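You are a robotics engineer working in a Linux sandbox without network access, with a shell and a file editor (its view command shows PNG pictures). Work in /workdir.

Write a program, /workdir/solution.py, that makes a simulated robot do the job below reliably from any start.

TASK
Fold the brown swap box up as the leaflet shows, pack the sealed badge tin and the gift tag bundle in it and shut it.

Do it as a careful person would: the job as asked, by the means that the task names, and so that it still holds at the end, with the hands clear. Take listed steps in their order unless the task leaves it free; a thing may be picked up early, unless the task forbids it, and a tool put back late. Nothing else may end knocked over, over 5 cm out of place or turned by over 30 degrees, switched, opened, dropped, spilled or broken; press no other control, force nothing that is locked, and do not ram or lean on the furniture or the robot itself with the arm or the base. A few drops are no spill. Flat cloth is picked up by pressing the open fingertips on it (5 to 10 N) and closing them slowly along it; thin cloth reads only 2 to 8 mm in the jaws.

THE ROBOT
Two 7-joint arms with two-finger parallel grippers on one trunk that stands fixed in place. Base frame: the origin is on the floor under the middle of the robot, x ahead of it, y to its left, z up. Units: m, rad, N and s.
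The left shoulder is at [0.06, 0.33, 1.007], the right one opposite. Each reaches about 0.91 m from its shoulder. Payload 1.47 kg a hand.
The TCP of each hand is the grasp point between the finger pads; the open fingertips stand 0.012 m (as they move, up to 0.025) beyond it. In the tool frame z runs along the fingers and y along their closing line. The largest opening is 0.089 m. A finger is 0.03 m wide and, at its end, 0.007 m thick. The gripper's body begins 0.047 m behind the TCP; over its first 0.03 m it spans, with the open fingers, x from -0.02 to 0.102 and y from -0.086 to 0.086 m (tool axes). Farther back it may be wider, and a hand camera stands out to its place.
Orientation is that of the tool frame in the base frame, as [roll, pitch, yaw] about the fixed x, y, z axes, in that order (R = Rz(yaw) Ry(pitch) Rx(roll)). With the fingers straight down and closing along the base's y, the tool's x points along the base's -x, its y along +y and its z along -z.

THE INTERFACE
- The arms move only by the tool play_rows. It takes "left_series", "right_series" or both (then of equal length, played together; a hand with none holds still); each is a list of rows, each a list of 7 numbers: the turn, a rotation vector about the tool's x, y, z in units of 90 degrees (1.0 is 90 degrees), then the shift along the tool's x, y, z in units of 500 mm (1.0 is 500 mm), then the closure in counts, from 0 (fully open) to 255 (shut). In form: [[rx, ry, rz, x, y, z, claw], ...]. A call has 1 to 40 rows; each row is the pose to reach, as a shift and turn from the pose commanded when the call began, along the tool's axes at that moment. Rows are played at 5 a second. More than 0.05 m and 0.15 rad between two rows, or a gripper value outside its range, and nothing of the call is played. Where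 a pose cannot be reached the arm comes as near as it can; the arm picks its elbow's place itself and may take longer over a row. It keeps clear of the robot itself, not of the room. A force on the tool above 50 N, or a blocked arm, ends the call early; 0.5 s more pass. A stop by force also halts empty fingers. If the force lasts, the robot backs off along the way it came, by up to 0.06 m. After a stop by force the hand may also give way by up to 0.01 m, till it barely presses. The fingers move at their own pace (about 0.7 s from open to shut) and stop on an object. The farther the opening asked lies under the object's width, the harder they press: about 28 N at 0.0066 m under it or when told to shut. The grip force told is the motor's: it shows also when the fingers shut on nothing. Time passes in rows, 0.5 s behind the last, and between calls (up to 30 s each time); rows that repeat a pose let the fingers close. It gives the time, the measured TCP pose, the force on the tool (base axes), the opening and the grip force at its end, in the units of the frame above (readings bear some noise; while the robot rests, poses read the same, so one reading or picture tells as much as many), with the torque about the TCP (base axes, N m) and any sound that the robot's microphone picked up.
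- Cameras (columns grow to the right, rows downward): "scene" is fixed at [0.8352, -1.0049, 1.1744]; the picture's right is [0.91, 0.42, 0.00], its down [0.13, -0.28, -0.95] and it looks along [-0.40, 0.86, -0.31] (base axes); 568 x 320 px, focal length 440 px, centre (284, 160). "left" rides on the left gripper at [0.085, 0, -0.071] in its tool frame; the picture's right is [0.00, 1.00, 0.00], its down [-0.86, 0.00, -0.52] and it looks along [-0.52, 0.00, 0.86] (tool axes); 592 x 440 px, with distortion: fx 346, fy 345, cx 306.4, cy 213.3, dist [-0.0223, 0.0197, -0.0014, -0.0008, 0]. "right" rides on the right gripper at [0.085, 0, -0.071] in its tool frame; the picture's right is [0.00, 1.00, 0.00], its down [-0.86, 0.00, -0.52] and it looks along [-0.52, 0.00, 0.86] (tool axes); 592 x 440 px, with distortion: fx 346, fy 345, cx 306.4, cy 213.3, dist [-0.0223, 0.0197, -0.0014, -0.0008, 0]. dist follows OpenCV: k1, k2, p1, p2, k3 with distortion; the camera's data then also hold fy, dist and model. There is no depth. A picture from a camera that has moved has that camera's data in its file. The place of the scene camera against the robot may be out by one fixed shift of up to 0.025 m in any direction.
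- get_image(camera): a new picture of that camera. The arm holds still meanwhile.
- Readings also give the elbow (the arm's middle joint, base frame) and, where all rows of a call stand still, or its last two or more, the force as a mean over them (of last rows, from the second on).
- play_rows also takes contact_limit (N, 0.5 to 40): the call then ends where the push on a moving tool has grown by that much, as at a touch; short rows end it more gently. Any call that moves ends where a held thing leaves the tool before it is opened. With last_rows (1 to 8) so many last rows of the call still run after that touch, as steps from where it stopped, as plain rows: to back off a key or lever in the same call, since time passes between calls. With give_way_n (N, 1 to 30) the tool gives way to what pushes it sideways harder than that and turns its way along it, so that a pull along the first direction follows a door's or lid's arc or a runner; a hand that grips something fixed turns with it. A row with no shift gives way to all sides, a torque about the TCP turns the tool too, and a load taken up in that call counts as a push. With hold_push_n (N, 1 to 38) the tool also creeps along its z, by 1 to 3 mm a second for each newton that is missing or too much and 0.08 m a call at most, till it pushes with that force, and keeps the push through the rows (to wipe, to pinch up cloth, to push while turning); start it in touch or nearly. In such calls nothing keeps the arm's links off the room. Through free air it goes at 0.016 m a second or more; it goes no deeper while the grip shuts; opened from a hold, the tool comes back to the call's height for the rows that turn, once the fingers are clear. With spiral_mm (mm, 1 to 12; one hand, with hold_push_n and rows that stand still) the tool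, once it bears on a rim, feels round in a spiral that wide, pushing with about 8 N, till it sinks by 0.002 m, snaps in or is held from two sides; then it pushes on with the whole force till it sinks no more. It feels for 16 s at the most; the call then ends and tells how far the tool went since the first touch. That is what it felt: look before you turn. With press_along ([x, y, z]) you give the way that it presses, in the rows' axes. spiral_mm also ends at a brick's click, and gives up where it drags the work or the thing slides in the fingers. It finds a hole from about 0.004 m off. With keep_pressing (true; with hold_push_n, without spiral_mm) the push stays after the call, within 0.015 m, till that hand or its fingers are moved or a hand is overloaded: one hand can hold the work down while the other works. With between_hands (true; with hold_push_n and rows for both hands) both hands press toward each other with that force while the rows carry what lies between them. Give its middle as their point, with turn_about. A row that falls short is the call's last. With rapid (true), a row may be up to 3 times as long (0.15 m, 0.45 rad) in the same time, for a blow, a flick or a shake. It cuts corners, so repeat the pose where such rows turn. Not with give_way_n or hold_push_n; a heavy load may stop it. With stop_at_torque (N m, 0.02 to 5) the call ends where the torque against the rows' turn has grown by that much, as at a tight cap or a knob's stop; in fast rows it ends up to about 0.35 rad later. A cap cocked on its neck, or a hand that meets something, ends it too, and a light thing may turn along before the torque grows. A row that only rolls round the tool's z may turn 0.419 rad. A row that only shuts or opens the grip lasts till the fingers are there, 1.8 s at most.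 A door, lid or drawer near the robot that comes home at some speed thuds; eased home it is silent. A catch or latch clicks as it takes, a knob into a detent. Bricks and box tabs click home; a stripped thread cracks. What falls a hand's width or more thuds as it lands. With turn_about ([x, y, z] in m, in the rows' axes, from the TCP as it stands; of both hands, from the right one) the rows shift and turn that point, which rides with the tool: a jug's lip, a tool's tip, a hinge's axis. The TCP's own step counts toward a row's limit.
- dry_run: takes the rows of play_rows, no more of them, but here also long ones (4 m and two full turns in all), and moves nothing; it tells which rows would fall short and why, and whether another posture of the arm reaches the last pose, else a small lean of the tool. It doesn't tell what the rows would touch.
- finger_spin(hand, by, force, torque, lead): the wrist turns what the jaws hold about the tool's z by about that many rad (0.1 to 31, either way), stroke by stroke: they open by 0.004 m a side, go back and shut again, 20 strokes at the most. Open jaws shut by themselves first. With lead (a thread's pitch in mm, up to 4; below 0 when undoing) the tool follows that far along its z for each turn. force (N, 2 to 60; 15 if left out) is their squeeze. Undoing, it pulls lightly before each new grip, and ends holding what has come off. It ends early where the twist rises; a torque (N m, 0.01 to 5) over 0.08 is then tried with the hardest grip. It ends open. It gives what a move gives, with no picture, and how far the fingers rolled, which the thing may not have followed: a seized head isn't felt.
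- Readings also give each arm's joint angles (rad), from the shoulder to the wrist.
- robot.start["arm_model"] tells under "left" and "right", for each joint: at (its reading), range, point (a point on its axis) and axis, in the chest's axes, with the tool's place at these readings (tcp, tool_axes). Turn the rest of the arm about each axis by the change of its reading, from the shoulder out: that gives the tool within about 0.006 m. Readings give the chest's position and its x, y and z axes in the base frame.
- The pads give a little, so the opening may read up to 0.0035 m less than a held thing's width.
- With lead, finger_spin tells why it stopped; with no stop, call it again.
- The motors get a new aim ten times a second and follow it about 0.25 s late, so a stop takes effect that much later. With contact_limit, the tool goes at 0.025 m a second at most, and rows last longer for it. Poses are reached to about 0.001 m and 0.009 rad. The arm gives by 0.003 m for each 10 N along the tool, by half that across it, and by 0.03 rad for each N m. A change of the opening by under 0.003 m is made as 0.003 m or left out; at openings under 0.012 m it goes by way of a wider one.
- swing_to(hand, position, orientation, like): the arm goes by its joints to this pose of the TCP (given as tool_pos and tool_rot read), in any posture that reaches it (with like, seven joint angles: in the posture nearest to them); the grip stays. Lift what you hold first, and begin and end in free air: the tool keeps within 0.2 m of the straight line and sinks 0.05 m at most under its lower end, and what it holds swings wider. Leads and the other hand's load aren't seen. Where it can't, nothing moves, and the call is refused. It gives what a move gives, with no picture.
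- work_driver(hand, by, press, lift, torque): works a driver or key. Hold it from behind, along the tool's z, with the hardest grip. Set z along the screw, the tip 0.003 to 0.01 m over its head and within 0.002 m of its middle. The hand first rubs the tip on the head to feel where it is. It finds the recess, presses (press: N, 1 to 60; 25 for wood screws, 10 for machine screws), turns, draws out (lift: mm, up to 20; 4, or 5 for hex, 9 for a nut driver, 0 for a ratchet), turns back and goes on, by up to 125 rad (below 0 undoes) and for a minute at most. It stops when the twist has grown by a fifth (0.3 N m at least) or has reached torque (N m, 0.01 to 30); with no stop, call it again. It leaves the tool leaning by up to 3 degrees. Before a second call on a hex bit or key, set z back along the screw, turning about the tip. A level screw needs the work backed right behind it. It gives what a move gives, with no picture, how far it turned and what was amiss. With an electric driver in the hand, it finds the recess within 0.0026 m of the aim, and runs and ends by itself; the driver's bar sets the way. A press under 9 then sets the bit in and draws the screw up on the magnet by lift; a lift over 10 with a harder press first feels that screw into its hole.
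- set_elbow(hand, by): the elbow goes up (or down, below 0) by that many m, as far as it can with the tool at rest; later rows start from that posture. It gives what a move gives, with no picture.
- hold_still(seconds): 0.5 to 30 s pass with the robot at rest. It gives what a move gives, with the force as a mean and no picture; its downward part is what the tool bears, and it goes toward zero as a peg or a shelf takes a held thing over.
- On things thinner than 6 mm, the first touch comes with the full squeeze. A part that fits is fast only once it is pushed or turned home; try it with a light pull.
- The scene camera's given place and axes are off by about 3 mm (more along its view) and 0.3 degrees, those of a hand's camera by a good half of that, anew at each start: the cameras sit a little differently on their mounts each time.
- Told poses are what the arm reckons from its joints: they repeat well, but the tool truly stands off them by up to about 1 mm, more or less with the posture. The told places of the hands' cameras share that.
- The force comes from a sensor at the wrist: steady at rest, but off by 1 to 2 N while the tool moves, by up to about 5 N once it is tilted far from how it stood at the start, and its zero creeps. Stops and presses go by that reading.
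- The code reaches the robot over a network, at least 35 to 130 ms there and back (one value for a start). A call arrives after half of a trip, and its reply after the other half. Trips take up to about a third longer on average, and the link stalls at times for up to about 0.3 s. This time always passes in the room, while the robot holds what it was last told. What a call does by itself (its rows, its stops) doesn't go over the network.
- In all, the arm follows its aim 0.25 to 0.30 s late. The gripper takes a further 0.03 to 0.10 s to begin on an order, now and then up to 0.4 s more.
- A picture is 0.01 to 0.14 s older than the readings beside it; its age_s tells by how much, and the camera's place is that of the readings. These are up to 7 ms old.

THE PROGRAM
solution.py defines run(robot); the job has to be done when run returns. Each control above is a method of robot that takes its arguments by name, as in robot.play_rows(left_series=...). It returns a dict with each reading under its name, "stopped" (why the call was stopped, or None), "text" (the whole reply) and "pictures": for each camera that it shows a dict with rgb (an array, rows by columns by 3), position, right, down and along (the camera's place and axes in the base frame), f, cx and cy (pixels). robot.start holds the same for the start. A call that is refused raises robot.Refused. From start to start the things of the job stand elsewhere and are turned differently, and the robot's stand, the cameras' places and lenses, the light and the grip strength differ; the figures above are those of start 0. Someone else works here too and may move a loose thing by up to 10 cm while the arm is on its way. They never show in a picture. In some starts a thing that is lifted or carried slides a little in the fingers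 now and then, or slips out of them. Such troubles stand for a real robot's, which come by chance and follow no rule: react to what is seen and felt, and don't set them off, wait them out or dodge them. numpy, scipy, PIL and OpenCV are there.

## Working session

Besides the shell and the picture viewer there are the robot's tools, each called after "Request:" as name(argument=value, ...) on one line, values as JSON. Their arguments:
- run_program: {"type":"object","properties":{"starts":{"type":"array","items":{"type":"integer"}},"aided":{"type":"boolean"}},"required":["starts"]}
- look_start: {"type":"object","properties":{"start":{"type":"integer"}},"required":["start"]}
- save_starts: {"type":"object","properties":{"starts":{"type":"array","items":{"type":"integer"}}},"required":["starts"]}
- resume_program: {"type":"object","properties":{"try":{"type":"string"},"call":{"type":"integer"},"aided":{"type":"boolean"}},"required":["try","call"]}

Start 0 reads:
clock: 0.0
left_tool_pos: [0.4414, 0.1422, 1.0006]
left_tool_rot: [3.141, 0.0, -3.138]
left_wrist_force: [0.0, 0.0, 0.0]
left_ft_torque: [0.0, 0.0, 0.0]
left_width: 0.0887
left_gripper_force: 0.0
left_joint angles: [0.815, -0.178, -0.333, 2.124, -0.063, 1.187, -2.628]
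left_elbow: [0.07, 0.3442, 1.304]
right_tool_pos: [0.3307, -0.6261, 1.0753]
right_tool_rot: [-3.142, 0.002, -3.142]
right_wrist_force: [0.0, 0.0, 0.0]
right_ft_torque: [0.0, 0.0, 0.0]
right_width: 0.0887
right_gripper_force: 0.0
right_joint angles: [-0.71, -0.265, -0.103, 2.004, -0.026, 1.401, 2.335]
right_elbow: [0.0371, -0.3169, 1.3029]
chest position: [-0.0001, -0.0, 1.0069]
chest axes: [[1.0, 0.0004, 0.0], [-0.0004, 1.0, 0.0], [0.0, 0.0, 1.0]]
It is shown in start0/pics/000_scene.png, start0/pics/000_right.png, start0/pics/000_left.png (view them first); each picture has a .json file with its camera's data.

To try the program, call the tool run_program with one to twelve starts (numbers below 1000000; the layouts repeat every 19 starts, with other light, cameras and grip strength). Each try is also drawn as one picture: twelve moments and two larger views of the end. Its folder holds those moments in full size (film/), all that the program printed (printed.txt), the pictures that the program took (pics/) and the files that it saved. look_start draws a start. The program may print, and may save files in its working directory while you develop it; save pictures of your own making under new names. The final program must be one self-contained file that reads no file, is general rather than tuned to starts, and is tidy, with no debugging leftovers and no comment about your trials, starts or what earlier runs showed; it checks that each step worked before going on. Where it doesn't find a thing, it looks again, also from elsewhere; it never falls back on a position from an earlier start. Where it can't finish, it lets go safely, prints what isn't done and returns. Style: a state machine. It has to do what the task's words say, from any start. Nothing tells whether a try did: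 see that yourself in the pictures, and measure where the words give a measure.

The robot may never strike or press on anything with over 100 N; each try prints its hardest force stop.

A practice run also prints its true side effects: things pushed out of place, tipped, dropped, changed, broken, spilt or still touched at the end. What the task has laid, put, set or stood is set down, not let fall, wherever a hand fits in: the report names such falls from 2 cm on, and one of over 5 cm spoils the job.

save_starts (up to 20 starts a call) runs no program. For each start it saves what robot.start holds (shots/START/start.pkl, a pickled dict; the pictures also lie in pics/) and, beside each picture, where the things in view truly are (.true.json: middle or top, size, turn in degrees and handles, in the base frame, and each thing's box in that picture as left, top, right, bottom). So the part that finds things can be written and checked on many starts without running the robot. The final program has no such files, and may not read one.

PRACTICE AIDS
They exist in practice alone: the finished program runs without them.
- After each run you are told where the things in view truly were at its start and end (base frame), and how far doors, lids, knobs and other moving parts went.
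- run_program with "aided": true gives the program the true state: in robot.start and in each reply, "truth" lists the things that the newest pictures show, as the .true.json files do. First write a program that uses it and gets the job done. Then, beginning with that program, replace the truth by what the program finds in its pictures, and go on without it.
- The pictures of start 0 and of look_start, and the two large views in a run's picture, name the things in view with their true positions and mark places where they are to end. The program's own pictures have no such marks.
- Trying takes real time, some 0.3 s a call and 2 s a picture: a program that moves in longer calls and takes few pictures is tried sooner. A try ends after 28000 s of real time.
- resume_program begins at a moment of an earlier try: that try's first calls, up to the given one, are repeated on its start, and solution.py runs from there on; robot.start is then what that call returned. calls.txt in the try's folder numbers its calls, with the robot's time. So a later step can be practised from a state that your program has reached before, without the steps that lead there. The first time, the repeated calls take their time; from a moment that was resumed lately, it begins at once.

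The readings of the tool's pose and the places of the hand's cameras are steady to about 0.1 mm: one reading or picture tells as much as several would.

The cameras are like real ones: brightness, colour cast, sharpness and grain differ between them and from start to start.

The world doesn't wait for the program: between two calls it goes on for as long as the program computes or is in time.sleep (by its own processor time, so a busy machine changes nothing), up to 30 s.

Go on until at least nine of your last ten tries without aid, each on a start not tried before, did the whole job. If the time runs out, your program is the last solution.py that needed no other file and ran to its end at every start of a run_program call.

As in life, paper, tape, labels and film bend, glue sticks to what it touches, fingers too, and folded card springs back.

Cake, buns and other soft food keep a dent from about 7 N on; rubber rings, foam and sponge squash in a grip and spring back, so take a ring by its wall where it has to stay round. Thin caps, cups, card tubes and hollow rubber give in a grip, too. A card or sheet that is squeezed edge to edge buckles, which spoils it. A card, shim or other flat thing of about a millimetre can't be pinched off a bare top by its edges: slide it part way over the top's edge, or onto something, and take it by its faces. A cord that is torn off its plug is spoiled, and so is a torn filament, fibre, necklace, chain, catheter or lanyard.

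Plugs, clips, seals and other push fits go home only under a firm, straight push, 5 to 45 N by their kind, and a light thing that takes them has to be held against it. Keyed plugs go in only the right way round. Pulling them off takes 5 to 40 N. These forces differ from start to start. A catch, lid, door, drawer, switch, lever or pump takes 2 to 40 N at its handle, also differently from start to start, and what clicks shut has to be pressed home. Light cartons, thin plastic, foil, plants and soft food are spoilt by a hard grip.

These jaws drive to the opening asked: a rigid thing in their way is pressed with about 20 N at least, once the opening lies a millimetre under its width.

```bash
cd /workdir; ls -laR . | head -50; cat start0/pics/*.json
```

```text
.:
total 16
drwxr-xr-x  4 agent agent 4096 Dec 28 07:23 .
drwxr-xr-x 22 root  root  4096 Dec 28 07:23 ..
drwxr-xr-x  2 agent agent 4096 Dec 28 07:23 pics
drwxr-xr-x  3 agent agent 4096 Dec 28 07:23 start0

./pics:
total 8
drwxr-xr-x 2 agent agent 4096 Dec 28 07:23 .
drwxr-xr-x 4 agent agent 4096 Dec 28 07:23 ..

./start0:
total 12
drwxr-xr-x 3 agent agent 4096 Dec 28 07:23 .
drwxr-xr-x 4 agent agent 4096 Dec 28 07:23 ..
drwxr-xr-x 2 agent agent 4096 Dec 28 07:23 pics

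./start0/pics:
total 1060
drwxr-xr-x 2 agent agent   4096 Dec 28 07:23 .
drwxr-xr-x 3 agent agent   4096 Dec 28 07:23 ..
-rw-r--r-- 1 agent agent    276 Jan  1  1970 000_left.json
-rw-r--r-- 1 agent agent 409877 Jan  1  1970 000_left.png
-rw-r--r-- 1 agent agent    274 Jan  1  1970 000_right.json
-rw-r--r-- 1 agent agent 332932 Jan  1  1970 000_right.png
-rw-r--r-- 1 agent agent    198 Jan  1  1970 000_scene.json
-rw-r--r-- 1 agent agent 315073 Jan  1  1970 000_scene.png
{"position": [0.3566, 0.1414, 1.0707], "right": [-0.0042, 1.0, -0.0003], "down": [0.8552, 0.0038, 0.5182], "along": [0.5182, 0.0018, -0.8552], "f": 346.0, "cx": 306.4, "cy": 213.3, "fy": 345.0, "dist": [-0.0223, 0.0197, -0.0014, -0.0008, 0], "model": "radial", "age_s": 0.042}{"position": [0.2464, -0.6266, 1.1455], "right": [-0.0013, 1.0, -0.0007], "down": [0.8547, 0.0015, 0.5191], "along": [0.5191, 0.0, -0.8547], "f": 346.0, "cx": 306.4, "cy": 213.3, "fy": 345.0, "dist": [-0.0223, 0.0197, -0.0014, -0.0008, 0], "model": "radial", "age_s": 0.021}{"position": [0.8352, -1.0049, 1.1744], "right": [0.9074, 0.4202, 0.0], "down": [0.1314, -0.2838, -0.9499], "along": [-0.3991, 0.8619, -0.3127], "f": 439.6, "cx": 284.0, "cy": 160.0, "age_s": 0.031}
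```

View /workdir/start0/pics/000_scene.png

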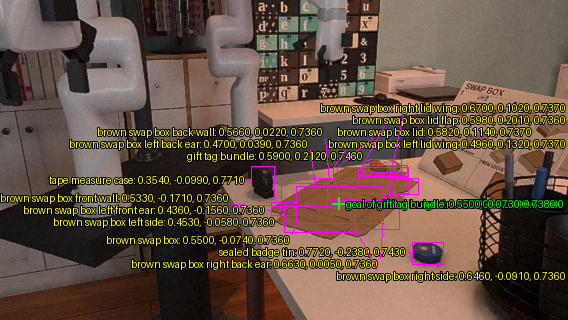

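View /workdir/start0/pics/000_left.png

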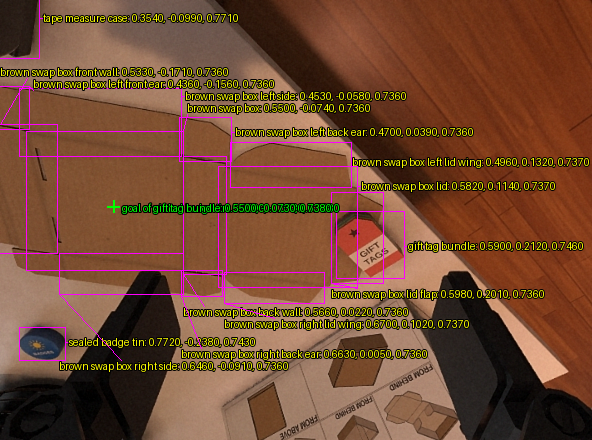

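View /workdir/start0/pics/000_right.png

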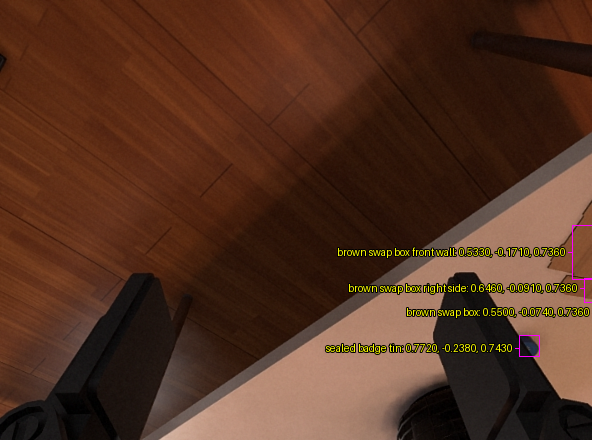

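Request:
save_starts(starts=[0,1,2,3,4,5,6,7,8,9,10,11,12,13,14,15,16,17,18])

```text
shots/0: start.pkl, pics/000_scene.true.json, pics/000_right.true.json, pics/000_left.true.json
shots/1: start.pkl, pics/000_scene.true.json, pics/000_right.true.json, pics/000_left.true.json
shots/2: start.pkl, pics/000_scene.true.json, pics/000_right.true.json, pics/000_left.true.json
shots/3: start.pkl, pics/000_scene.true.json, pics/000_right.true.json, pics/000_left.true.json
shots/4: start.pkl, pics/000_scene.true.json, pics/000_right.true.json, pics/000_left.true.json
shots/5: start.pkl, pics/000_scene.true.json, pics/000_right.true.json, pics/000_left.true.json
shots/6: start.pkl, pics/000_scene.true.json, pics/000_right.true.json, pics/000_left.true.json
shots/7: start.pkl, pics/000_scene.true.json, pics/000_right.true.json, pics/000_left.true.json
shots/8: start.pkl, pics/000_scene.true.json, pics/000_right.true.json, pics/000_left.true.json
shots/9: start.pkl, pics/000_scene.true.json, pics/000_right.true.json, pics/000_left.true.json
shots/10: start.pkl, pics/000_scene.true.json, pics/000_right.true.json, pics/000_left.true.json
shots/11: start.pkl, pics/000_scene.true.json, pics/000_right.true.json, pics/000_left.true.json
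shots/12: start.pkl, pics/000_scene.true.json, pics/000_right.true.json, pics/000_left.true.json
shots/13: start.pkl, pics/000_scene.true.json, pics/000_right.true.json, pics/000_left.true.json
shots/14: start.pkl, pics/000_scene.true.json, pics/000_right.true.json, pics/000_left.true.json
shots/15: start.pkl, pics/000_scene.true.json, pics/000_right.true.json, pics/000_left.true.json
shots/16: start.pkl, pics/000_scene.true.json, pics/000_right.true.json, pics/000_left.true.json
shots/17: start.pkl, pics/000_scene.true.json, pics/000_right.true.json, pics/000_left.true.json
shots/18: start.pkl, pics/000_scene.true.json, pics/000_right.true.json, pics/000_left.true.json
```

```bash
cd /workdir; nproc; free -g; python3 -c "import sys,numpy,scipy,cv2,PIL;print(sys.version,numpy.__version__,scipy.__version__,cv2.__version__,PIL.__version__)"; pip list 2>/dev/null | head -50
```

```text
2
               total        used        free      shared  buff/cache   available
Mem:               3           0           3           0           0           3
Swap:              0           0           0
3.13.15 (main, Aug  5 2026, 12:25:43) [GCC 15.3.0] 2.3.5 1.16.1 4.12.0 12.3.0
```

```bash
cd /workdir; ls -R shots/0; cat shots/0/pics/000_scene.true.json; echo; python3 -c "
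import pickle
d=pickle.load(open('shots/0/start.pkl','rb'))
for k,v in d.items():
    if k=='pictures':
        for c,p in v.items(): print(c,{a:(b if a!='rgb' else b.shape) for a,b in p.items()})
    else: print(k,':',v)
"
```

```text
shots/0:
pics
start.pkl

shots/0/pics:
000_left.json
000_left.png
000_left.true.json
000_right.json
000_right.png
000_right.true.json
000_scene.json
000_scene.png
000_scene.true.json
{"time_s": 0.0, "things": [{"name": "brown swap box", "centre": [0.55, -0.074, 0.736], "size": [0.153, 0.153, 0.003], "yaw": -10.0, "tilt": 0, "foot_top_z": [0.735, 0.738], "box": [296, 186, 383, 223]}, {"name": "sealed badge tin", "centre": [0.772, -0.238, 0.743], "size": [0.054, 0.054, 0.017], "yaw": 100.0, "tilt": 0, "foot_top_z": [0.735, 0.752], "box": [412, 242, 443, 264]}, {"name": "brown swap box inside", "top": [0.55, -0.073, 0.738], "size": [0.126, 0.116], "yaw": -10.0}, {"name": "gift tag bundle", "centre": [0.59, 0.212, 0.746], "size": [0.048, 0.08, 0.017], "yaw": 131.0, "tilt": 0, "foot_top_z": [0.738, 0.755], "box": [369, 159, 401, 172]}, {"name": "brown swap box left lid wing", "centre": [0.496, 0.132, 0.737], "handles": [[0.487, 0.143, 0.737]], "moves": "turns", "axis": [0.17, 0.99, 0.0], "pivot": [0.511, 0.126, 0.737], "now": 0.0, "shut_open": [90.0, 0.0], "box": [333, 167, 358, 181]}, {"name": "brown swap box left back ear", "centre": [0.47, 0.039, 0.736], "handles": [[0.482, 0.055, 0.736]], "moves": "turns", "axis": [0.99, -0.17, 0.0], "pivot": [0.465, 0.015, 0.736], "now": 0.0, "shut_open": [90.0, 0.0], "box": [314, 178, 335, 186]}, {"name": "brown swap box lid", "centre": [0.582, 0.114, 0.737], "moves": "turns", "axis": [0.99, -0.17, 0.0], "pivot": [0.57, 0.043, 0.736], "now": 0.0, "shut_open": [90.0, 0.0], "box": [337, 167, 408, 193]}, {"name":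 "brown swap box lid flap", "centre": [0.598, 0.201, 0.736], "handles": [[0.599, 0.211, 0.736]], "moves": "turns", "axis": [0.99, -0.17, 0.0], "pivot": [0.595, 0.184, 0.737], "now": -0.0, "shut_open": [90.0, 0.0], "box": [362, 165, 407, 176]}, {"name": "brown swap box back wall", "centre": [0.566, 0.022, 0.736], "moves": "turns", "axis": [0.99, -0.17, 0.0], "pivot": [0.563, 0.001, 0.736], "now": 0.0, "shut_open": [90.0, 0.0], "box": [329, 181, 390, 200]}, {"name": "brown swap box left side", "centre": [0.453, -0.058, 0.736], "moves": "turns", "axis": [0.17, 0.99, 0.0], "pivot": [0.474, -0.061, 0.736], "now": 0.0, "shut_open": [90.0, 0.0], "box": [281, 183, 327, 206]}, {"name": "tape measure case", "centre": [0.354, -0.099, 0.771], "size": [0.072, 0.028, 0.072], "yaw": -30.0, "tilt": 0, "foot_top_z": [0.735, 0.807], "box": [251, 166, 274, 199]}, {"name": "brown swap box right lid wing", "centre": [0.67, 0.102, 0.737], "handles": [[0.682, 0.109, 0.737]], "moves": "turns", "axis": [-0.17, -0.99, 0.0], "pivot": [0.653, 0.102, 0.737], "now": 0.0, "shut_open": [90.0, 0.0], "box": [389, 178, 418, 194]}, {"name": "brown swap box right back ear", "centre": [0.663, 0.005, 0.736], "handles": [[0.662, 0.023, 0.736]], "moves": "turns", "axis": [0.99, -0.17, 0.0], "pivot": [0.659, -0.019, 0.736], "now": 0.0, "shut_open": [90.0, 0.0], "box": [384, 193, 403, 204]}, {"name": "brown swap box left front ear", "centre": [0.436, -0.156, 0.736], "handles": [[0.441, -0.179, 0.736]], "moves": "turns", "axis": [-0.99, 0.17, 0.0], "pivot": [0.44, -0.13, 0.736], "now": 0.0, "shut_open": [90.0, 0.0], "box": [271, 202, 295, 215]}, {"name": "brown swap box right side", "centre": [0.646, -0.091, 0.736], "moves": "turns", "axis": [-0.17, -0.99, 0.0], "pivot": [0.625, -0.088, 0.736], "now": -0.0, "shut_open":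 [90.0, 0.0], "box": [355, 200, 399, 229]}, {"name": "brown swap box front wall", "centre": [0.533, -0.171, 0.736], "moves": "turns", "axis": [-0.99, 0.17, 0.0], "pivot": [0.536, -0.15, 0.736], "now": 0.0, "shut_open": [90.0, 0.0], "box": [284, 206, 355, 232]}]}
stopped : None
text : clock: 0.0
left_tool_pos: [0.4414, 0.1422, 1.0006]
left_tool_rot: [3.141, 0.0, -3.138]
left_wrist_force: [0.0, 0.0, 0.0]
left_ft_torque: [0.0, 0.0, 0.0]
left_width: 0.0887
left_gripper_force: 0.0
left_joint angles: [0.815, -0.178, -0.333, 2.124, -0.063, 1.187, -2.628]
left_elbow: [0.07, 0.3442, 1.304]
right_tool_pos: [0.3307, -0.6261, 1.0753]
right_tool_rot: [-3.142, 0.002, -3.142]
right_wrist_force: [0.0, 0.0, 0.0]
right_ft_torque: [0.0, 0.0, 0.0]
right_width: 0.0887
right_gripper_force: 0.0
right_joint angles: [-0.71, -0.265, -0.103, 2.004, -0.026, 1.401, 2.335]
right_elbow: [0.0371, -0.3169, 1.3029]
chest position: [-0.0001, -0.0, 1.0069]
chest axes: [[1.0, 0.0004, 0.0], [-0.0004, 1.0, 0.0], [0.0, 0.0, 1.0]]
clock : 0.0
left_tool_pos : [0.4414, 0.1422, 1.0006]
left_tool_rot : [3.141, 0.0, -3.138]
left_wrist_force : [0.0, 0.0, 0.0]
left_ft_torque : [0.0, 0.0, 0.0]
left_width : 0.0887
left_gripper_force : 0.0
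left_joint angles : [0.815, -0.178, -0.333, 2.124, -0.063, 1.187, -2.628]
left_elbow : [0.07, 0.3442, 1.304]
right_tool_pos : [0.3307, -0.6261, 1.0753]
right_tool_rot : [-3.142, 0.002, -3.142]
right_wrist_force : [0.0, 0.0, 0.0]
right_ft_torque : [0.0, 0.0, 0.0]
right_width : 0.0887
right_gripper_force : 0.0
right_joint angles : [-0.71, -0.265, -0.103, 2.004, -0.026, 1.401, 2.335]
right_elbow : [0.0371, -0.3169, 1.3029]
chest position : [-0.0001, -0.0, 1.0069]
chest axes : [[1.0, 0.0004, 0.0], [-0.0004, 1.0, 0.0], [0.0, 0.0, 1.0]]
scene {'position': array([ 0.8352, -1.0049,  1.1744]), 'right': array([0.9074, 0.4202, 0.    ]), 'down': array([ 0.1314, -0.2838, -0.9499]), 'along': array([-0.3991,  0.8619, -0.3127]), 'f': 439.6, 'cx': 284.0, 'cy': 160.0, 'age_s': 0.031, 'rgb': (320, 568, 3)}
right {'position': array([ 0.2464, -0.6266,  1.1455]), 'right': array([-1.3e-03,  1.0e+00, -7.0e-04]), 'down': array([0.8547, 0.0015, 0.5191]), 'along': array([ 0.5191,  0.    , -0.8547]), 'f': 346.0, 'cx': 306.4, 'cy': 213.3, 'fy': 345.0, 'dist': array([-0.0223,  0.0197, -0.0014, -0.0008,  0.    ]), 'model': 'radial', 'age_s': 0.021, 'rgb': (440, 592, 3)}
left {'position': array([0.3566, 0.1414, 1.0707]), 'right': array([-4.2e-03,  1.0e+00, -3.0e-04]), 'down': array([0.8552, 0.0038, 0.5182]), 'along': array([ 0.5182,  0.0018, -0.8552]), 'f': 346.0, 'cx': 306.4, 'cy': 213.3, 'fy': 345.0, 'dist': array([-0.0223,  0.0197, -0.0014, -0.0008,  0.    ]), 'model': 'radial', 'age_s': 0.042, 'rgb': (440, 592, 3)}
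arm_model : {'left': {'at': [0.81489, -0.17855, -0.33301, 2.12494, -0.06266, 1.1863, -2.62881], 'range': [[-3.05433, 3.05433], [-2.02458, 2.05949], [-3.05433, 3.05433], [-0.05236, 3.15905], [-3.05433, 3.05433], [-1.65806, 3.10669], [-3.05433, 3.05433]], 'point': [[0.06, 0.33, 0.0], [0.06, 0.33, 0.0], [0.0243, 0.3679, 0.2883], [0.0703, 0.3441, 0.2972], [0.375, 0.1791, 0.2404], [0.375, 0.1791, 0.2404], [0.4413, 0.142, 0.1434]], 'axis': [[0.0, 0.0, -1.0], [0.7276, 0.686, 0.0], [0.1219, -0.1293, -0.9841], [0.4669, 0.8824, -0.0581], [-0.8089, 0.4527, 0.375], [0.4884, 0.8727, -0.0001], [0.0, 0.0, 1.0]], 'slides': [False, False, False, False, False, False, False], 'tcp': [0.4413, 0.142, -0.0064], 'tool_axes': [[-1.0, -0.0026, 0.0], [-0.0026, 1.0, 0.0], [0.0, 0.0, -1.0]]}, 'right': {'at': [-0.71087, -0.26546, -0.10332, 2.00399, -0.0267, 1.40098, 2.3356], 'range': [[-3.05433, 3.05433], [-2.02458, 2.05949], [-3.05433, 3.05433], [-0.05236, 3.15905], [-3.05433, 3.05433], [-1.65806, 3.10669], [-3.05433, 3.05433]], 'point': [[0.06, -0.33, 0.0], [0.06, -0.33, 0.0], [0.0018, -0.2799, 0.2827], [0.0364, -0.3168, 0.2964], [0.2777, -0.5713, 0.3152], [0.2777, -0.5713, 0.3152], [0.3304, -0.6262, 0.2182]], 'axis': [[0.0, 0.0, 1.0], [0.6525, 0.7578, 0.0], [-0.1988, 0.1711, 0.965], [0.7244, 0.6888, 0.027], [0.6826, -0.7112, -0.1682], [0.7216, 0.6923, 0.0007], [0.001, -0.0001, -1.0]], 'slides': [False, False, False, False, False, False, False], 'tcp': [0.3306, -0.6262, 0.0684], 'tool_axes': [[-1.0, 0.0001, -0.0011], [0.0001, 1.0, -0.0001], [0.001, -0.0001, -1.0]]}}
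```

```bash
cd /workdir; python3 -c "
from PIL import Image
for cam in ['scene','left','right']:
    ims=[Image.open(f'shots/{i}/pics/000_{cam}.png') for i in range(19)]
    w,h=ims[0].size
    for part,(a,b) in enumerate([(0,9),(9,19)]):
        n=b-a
        M=Image.new('RGB',(w*3,h*((n+2)//3)))
        for k in range(n): M.paste(ims[a+k],((k%3)*w,(k//3)*h))
        M.save(f'pics/m_{cam}_{part}.png')
"
python3 - <<'E'
import json,pickle
for i in range(19):
    T={}
    for c in ['scene','left','right']:
        for t in json.load(open(f'/workdir/shots/{i}/pics/000_{c}.true.json'))['things']: T[t['name']]=t
    d=pickle.load(open(f'/workdir/shots/{i}/start.pkl','rb'))
    print(i,'L',d['left_tool_pos'],'R',d['right_tool_pos'], 'chest',d['chest position'])
    for n,t in T.items():
        if 'moves' in t and 'swap box' in n: continue
        print('    ',n,t.get('centre',t.get('top')),t.get('size'),t.get('yaw'),t.get('foot_top_z'))
E
```

```text
0 L [0.4414, 0.1422, 1.0006] R [0.3307, -0.6261, 1.0753] chest [-0.0001, -0.0, 1.0069]
     brown swap box [0.55, -0.074, 0.736] [0.153, 0.153, 0.003] -10.0 [0.735, 0.738]
     sealed badge tin [0.772, -0.238, 0.743] [0.054, 0.054, 0.017] 100.0 [0.735, 0.752]
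     brown swap box inside [0.55, -0.073, 0.738] [0.126, 0.116] -10.0 None
     gift tag bundle [0.59, 0.212, 0.746] [0.048, 0.08, 0.017] 131.0 [0.738, 0.755]
     tape measure case [0.354, -0.099, 0.771] [0.072, 0.028, 0.072] -30.0 [0.735, 0.807]
1 L [0.417, 0.2005, 1.0776] R [0.4378, -0.1504, 1.0412] chest [-0.0, -0.0, 1.0071]
     brown swap box [0.546, 0.045, 0.737] [0.153, 0.153, 0.003] -35.0 [0.735, 0.738]
     sealed badge tin [0.757, -0.054, 0.743] [0.054, 0.054, 0.017] 149.0 [0.735, 0.752]
     brown swap box inside [0.547, 0.047, 0.738] [0.126, 0.116] -35.0 None
     gift tag bundle [0.573, 0.302, 0.746] [0.048, 0.08, 0.017] -123.0 [0.735, 0.756]
     tape measure case [0.319, 0.007, 0.771] [0.072, 0.028, 0.072] -30.0 [0.735, 0.807]
2 L [0.4105, 0.2141, 1.0669] R [0.4415, -0.1388, 1.0472] chest [-0.0001, -0.0002, 1.007]
     brown swap box [0.6, 0.011, 0.736] [0.153, 0.153, 0.003] -30.0 [0.735, 0.738]
     sealed badge tin [0.878, -0.065, 0.743] [0.054, 0.054, 0.017] 90.0 [0.735, 0.752]
     brown swap box inside [0.601, 0.012, 0.738] [0.126, 0.116] -30.0 None
     gift tag bundle [0.476, 0.161, 0.743] [0.048, 0.08, 0.017] -24.0 [0.735, 0.752]
     tape measure case [0.389, 0.007, 0.771] [0.072, 0.028, 0.072] -30.0 [0.735, 0.807]
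3 L [0.4619, 0.2679, 1.03] R [0.4443, -0.1303, 1.0207] chest [-0.0001, -0.0001, 1.0069]
     brown swap box [0.555, 0.085, 0.736] [0.153, 0.153, 0.003] -27.0 [0.735, 0.738]
     sealed badge tin [0.729, -0.003, 0.743] [0.054, 0.054, 0.017] 113.0 [0.735, 0.752]
     brown swap box inside [0.556, 0.087, 0.738] [0.126, 0.116] -27.0 None
     gift tag bundle [0.5, 0.278, 0.745] [0.048, 0.08, 0.017] 62.0 [0.735, 0.755]
     tape measure case [0.354, 0.042, 0.771] [0.072, 0.028, 0.072] -30.0 [0.735, 0.807]
4 L [0.4618, -0.0344, 1.014] R [0.3298, -0.4558, 1.004] chest [-0.0001, 0.0001, 1.007]
     brown swap box [0.5, -0.249, 0.737] [0.153, 0.153, 0.003] 116.0 [0.735, 0.738]
     sealed badge tin [0.474, -0.531, 0.743] [0.054, 0.054, 0.017] 149.0 [0.735, 0.752]
     brown swap box inside [0.499, -0.25, 0.738] [0.126, 0.116] 116.0 None
     gift tag bundle [0.523, -0.057, 0.743] [0.048, 0.08, 0.017] 17.0 [0.735, 0.752]
     felt pen [0.535, -0.668, 0.86] [0.013, 0.013, 0.195] -90.0 [0.763, 0.958]
     tape measure case [0.28, -0.121, 0.771] [0.072, 0.028, 0.072] -75.0 [0.735, 0.807]
5 L [0.4445, 0.326, 0.9957] R [0.4053, -0.533, 1.0663] chest [-0.0002, 0.0001, 1.007]
     brown swap box [0.606, 0.158, 0.736] [0.153, 0.153, 0.003] -22.0 [0.735, 0.738]
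     sealed badge tin [0.838, -0.064, 0.743] [0.054, 0.054, 0.017] 157.0 [0.735, 0.752]
     brown swap box inside [0.606, 0.16, 0.738] [0.126, 0.116] -22.0 None
     gift tag bundle [0.639, 0.344, 0.746] [0.048, 0.08, 0.017] 30.0 [0.738, 0.755]
     tape measure case [0.389, 0.077, 0.771] [0.072, 0.028, 0.072] -30.0 [0.735, 0.807]
6 L [0.4528, 0.0958, 1.0428] R [0.3756, -0.2697, 1.0863] chest [0.0001, 0.0, 1.0072]
     brown swap box [0.553, -0.165, 0.737] [0.153, 0.153, 0.003] -148.0 [0.735, 0.738]
     sealed badge tin [0.821, -0.133, 0.743] [0.054, 0.054, 0.017] -95.0 [0.735, 0.752]
     brown swap box inside [0.554, -0.166, 0.738] [0.126, 0.116] -148.0 None
     gift tag bundle [0.563, 0.134, 0.743] [0.048, 0.08, 0.017] 98.0 [0.735, 0.752]
     tape measure case [0.354, -0.099, 0.771] [0.072, 0.028, 0.072] -30.0 [0.735, 0.807]
     box leaflet [0.809, 0.23, 0.859] [0.38, 0.183, 0.248] -38.0 [0.735, 0.983]
7 L [0.4513, 0.6665, 1.0192] R [0.4353, -0.1575, 1.0199] chest [-0.0001, 0.0, 1.007]
     brown swap box [0.599, -0.119, 0.737] [0.153, 0.153, 0.003] -32.0 [0.735, 0.738]
     sealed badge tin [0.828, -0.063, 0.743] [0.054, 0.054, 0.017] -57.0 [0.735, 0.752]
     brown swap box inside [0.6, -0.117, 0.738] [0.126, 0.116] -32.0 None
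     gift tag bundle [0.621, 0.287, 0.743] [0.048, 0.08, 0.017] -26.0 [0.735, 0.752]
     tape measure case [0.319, 0.007, 0.771] [0.072, 0.028, 0.072] -30.0 [0.735, 0.807]
8 L [0.4401, 0.328, 1.042] R [0.4852, -0.6223, 1.0143] chest [0.0001, 0.0001, 1.007]
     brown swap box [0.525, 0.1, 0.736] [0.153, 0.153, 0.003] -39.0 [0.735, 0.738]
     sealed badge tin [0.788, -0.113, 0.743] [0.054, 0.054, 0.017] 87.0 [0.735, 0.752]
     brown swap box inside [0.526, 0.102, 0.738] [0.126, 0.116] -39.0 None
     gift tag bundle [0.622, 0.253, 0.746] [0.048, 0.08, 0.017] -51.0 [0.738, 0.755]
     tape measure case [0.319, 0.007, 0.771] [0.072, 0.028, 0.072] -30.0 [0.735, 0.807]
9 L [0.3884, -0.0513, 1.0685] R [0.3794, -0.4678, 0.9751] chest [0.0001, 0.0002, 1.0071]
     brown swap box [0.412, -0.348, 0.736] [0.153, 0.153, 0.003] -119.0 [0.735, 0.738]
     sealed badge tin [0.675, -0.509, 0.746] [0.054, 0.054, 0.017] 61.0 [0.735, 0.756]
     brown swap box inside [0.413, -0.349, 0.738] [0.126, 0.116] -119.0 None
     gift tag bundle [0.469, -0.156, 0.743] [0.048, 0.08, 0.017] -70.0 [0.735, 0.752]
     felt pen [0.596, -0.626, 0.86] [0.013, 0.013, 0.195] -90.0 [0.763, 0.958]
     black caddy cup [0.565, -0.647, 0.827] [0.104, 0.101, 0.135] -90.0 [0.759, 0.894]
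10 L [0.4642, 0.2632, 0.9733] R [0.4926, -0.1114, 1.0277] chest [0.0, 0.0001, 1.007]
     brown swap box [0.553, 0.015, 0.736] [0.153, 0.153, 0.003] -22.0 [0.735, 0.738]
     sealed badge tin [0.817, 0.031, 0.743] [0.054, 0.054, 0.017] -119.0 [0.735, 0.752]
     brown swap box inside [0.554, 0.016, 0.738] [0.126, 0.116] -22.0 None
     gift tag bundle [0.451, 0.208, 0.743] [0.048, 0.08, 0.017] -78.0 [0.735, 0.752]
     tape measure case [0.319, 0.007, 0.771] [0.072, 0.028, 0.072] -30.0 [0.735, 0.807]
11 L [0.4146, 0.2048, 1.033] R [0.444, -0.1337, 0.9884] chest [0.0, 0.0, 1.0069]
     brown swap box [0.553, -0.003, 0.737] [0.153, 0.153, 0.003] -34.0 [0.735, 0.738]
     sealed badge tin [0.75, -0.041, 0.743] [0.054, 0.054, 0.017] -16.0 [0.735, 0.752]
     brown swap box inside [0.554, -0.002, 0.738] [0.126, 0.116] -34.0 None
     gift tag bundle [0.578, 0.24, 0.746] [0.048, 0.08, 0.017] 163.0 [0.735, 0.757]
     tape measure case [0.319, 0.007, 0.771] [0.072, 0.028, 0.072] -30.0 [0.735, 0.807]
12 L [0.4445, 0.2963, 1.0029] R [0.4477, -0.1174, 1.0456] chest [0.0001, -0.0, 1.0068]
     brown swap box [0.512, 0.02, 0.736] [0.153, 0.153, 0.003] -29.0 [0.735, 0.738]
     sealed badge tin [0.753, 0.079, 0.743] [0.054, 0.054, 0.017] 176.0 [0.735, 0.752]
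     brown swap box inside [0.513, 0.022, 0.738] [0.126, 0.116] -29.0 None
     gift tag bundle [0.495, 0.319, 0.743] [0.048, 0.08, 0.017] -7.0 [0.735, 0.752]
     tape measure case [0.319, 0.077, 0.771] [0.072, 0.028, 0.072] -30.0 [0.735, 0.807]
13 L [0.4284, 0.3393, 1.0] R [0.4422, -0.136, 1.0107] chest [0.0001, 0.0001, 1.0069]
     brown swap box [0.641, 0.015, 0.737] [0.153, 0.153, 0.003] 176.0 [0.735, 0.738]
     sealed badge tin [0.695, 0.259, 0.743] [0.054, 0.054, 0.017] 95.0 [0.735, 0.752]
     brown swap box inside [0.64, 0.014, 0.738] [0.126, 0.116] 176.0 None
     gift tag bundle [0.509, 0.197, 0.743] [0.048, 0.08, 0.017] 151.0 [0.735, 0.752]
     tape measure case [0.389, 0.007, 0.771] [0.072, 0.028, 0.072] -30.0 [0.735, 0.807]
14 L [0.4314, 0.1678, 1.0302] R [0.5487, -0.212, 0.9871] chest [-0.0001, -0.0, 1.007]
     brown swap box [0.633, 0.0, 0.737] [0.153, 0.153, 0.003] 178.0 [0.735, 0.738]
     sealed badge tin [0.812, -0.084, 0.743] [0.054, 0.054, 0.017] 93.0 [0.735, 0.752]
     brown swap box inside [0.633, -0.002, 0.738] [0.126, 0.116] 178.0 None
     gift tag bundle [0.508, 0.161, 0.743] [0.048, 0.08, 0.017] 152.0 [0.735, 0.752]
     tape measure case [0.354, -0.099, 0.771] [0.072, 0.028, 0.072] -30.0 [0.735, 0.807]
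15 L [0.4239, 0.1857, 1.0214] R [0.4016, -0.2302, 1.0646] chest [0.0002, 0.0001, 1.0071]
     brown swap box [0.533, -0.06, 0.736] [0.153, 0.153, 0.003] -35.0 [0.735, 0.738]
     sealed badge tin [0.76, -0.134, 0.743] [0.054, 0.054, 0.017] -151.0 [0.735, 0.752]
     brown swap box inside [0.534, -0.059, 0.738] [0.126, 0.116] -35.0 None
     gift tag bundle [0.398, 0.138, 0.743] [0.048, 0.08, 0.017] -39.0 [0.735, 0.752]
     tape measure case [0.319, 0.007, 0.771] [0.072, 0.028, 0.072] -30.0 [0.735, 0.807]
16 L [0.4602, -0.0478, 0.9799] R [0.3367, -0.5211, 1.0152] chest [-0.0001, -0.0001, 1.0069]
     brown swap box [0.438, -0.284, 0.737] [0.153, 0.153, 0.003] -169.0 [0.735, 0.738]
     sealed badge tin [0.686, -0.62, 0.743] [0.054, 0.054, 0.017] 162.0 [0.735, 0.752]
     brown swap box inside [0.438, -0.285, 0.738] [0.126, 0.116] -169.0 None
     gift tag bundle [0.619, -0.182, 0.743] [0.048, 0.08, 0.017] -92.0 [0.735, 0.752]
     felt pen [0.544, -0.716, 0.86] [0.013, 0.013, 0.195] -91.0 [0.763, 0.958]
     tape measure case [0.28, -0.221, 0.771] [0.072, 0.028, 0.072] -75.0 [0.735, 0.807]
17 L [0.4061, 0.2209, 1.0724] R [0.5799, -0.2646, 1.0001] chest [-0.0002, -0.0, 1.0069]
     brown swap box [0.581, 0.003, 0.736] [0.153, 0.153, 0.003] -32.0 [0.735, 0.738]
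     sealed badge tin [0.861, 0.02, 0.743] [0.054, 0.054, 0.017] -51.0 [0.735, 0.752]
     brown swap box inside [0.582, 0.004, 0.738] [0.126, 0.116] -32.0 None
     gift tag bundle [0.425, 0.154, 0.743] [0.048, 0.08, 0.017] -167.0 [0.735, 0.752]
     tape measure case [0.319, 0.077, 0.771] [0.072, 0.028, 0.072] -30.0 [0.735, 0.807]
     felt pen [0.886, -0.129, 0.86] [0.013, 0.013, 0.195] -44.0 [0.763, 0.958]
18 L [0.4329, 0.1627, 1.0563] R [0.4429, -0.1344, 1.0081] chest [-0.0001, 0.0001, 1.007]
     brown swap box [0.536, 0.009, 0.736] [0.153, 0.153, 0.003] -31.0 [0.735, 0.738]
     sealed badge tin [0.719, -0.08, 0.743] [0.054, 0.054, 0.017] -81.0 [0.735, 0.752]
     brown swap box inside [0.537, 0.01, 0.738] [0.126, 0.116] -31.0 None
     gift tag bundle [0.432, 0.191, 0.743] [0.048, 0.08, 0.017] 62.0 [0.735, 0.752]
     tape measure case [0.319, 0.007, 0.771] [0.072, 0.028, 0.072] -30.0 [0.735, 0.807]
```

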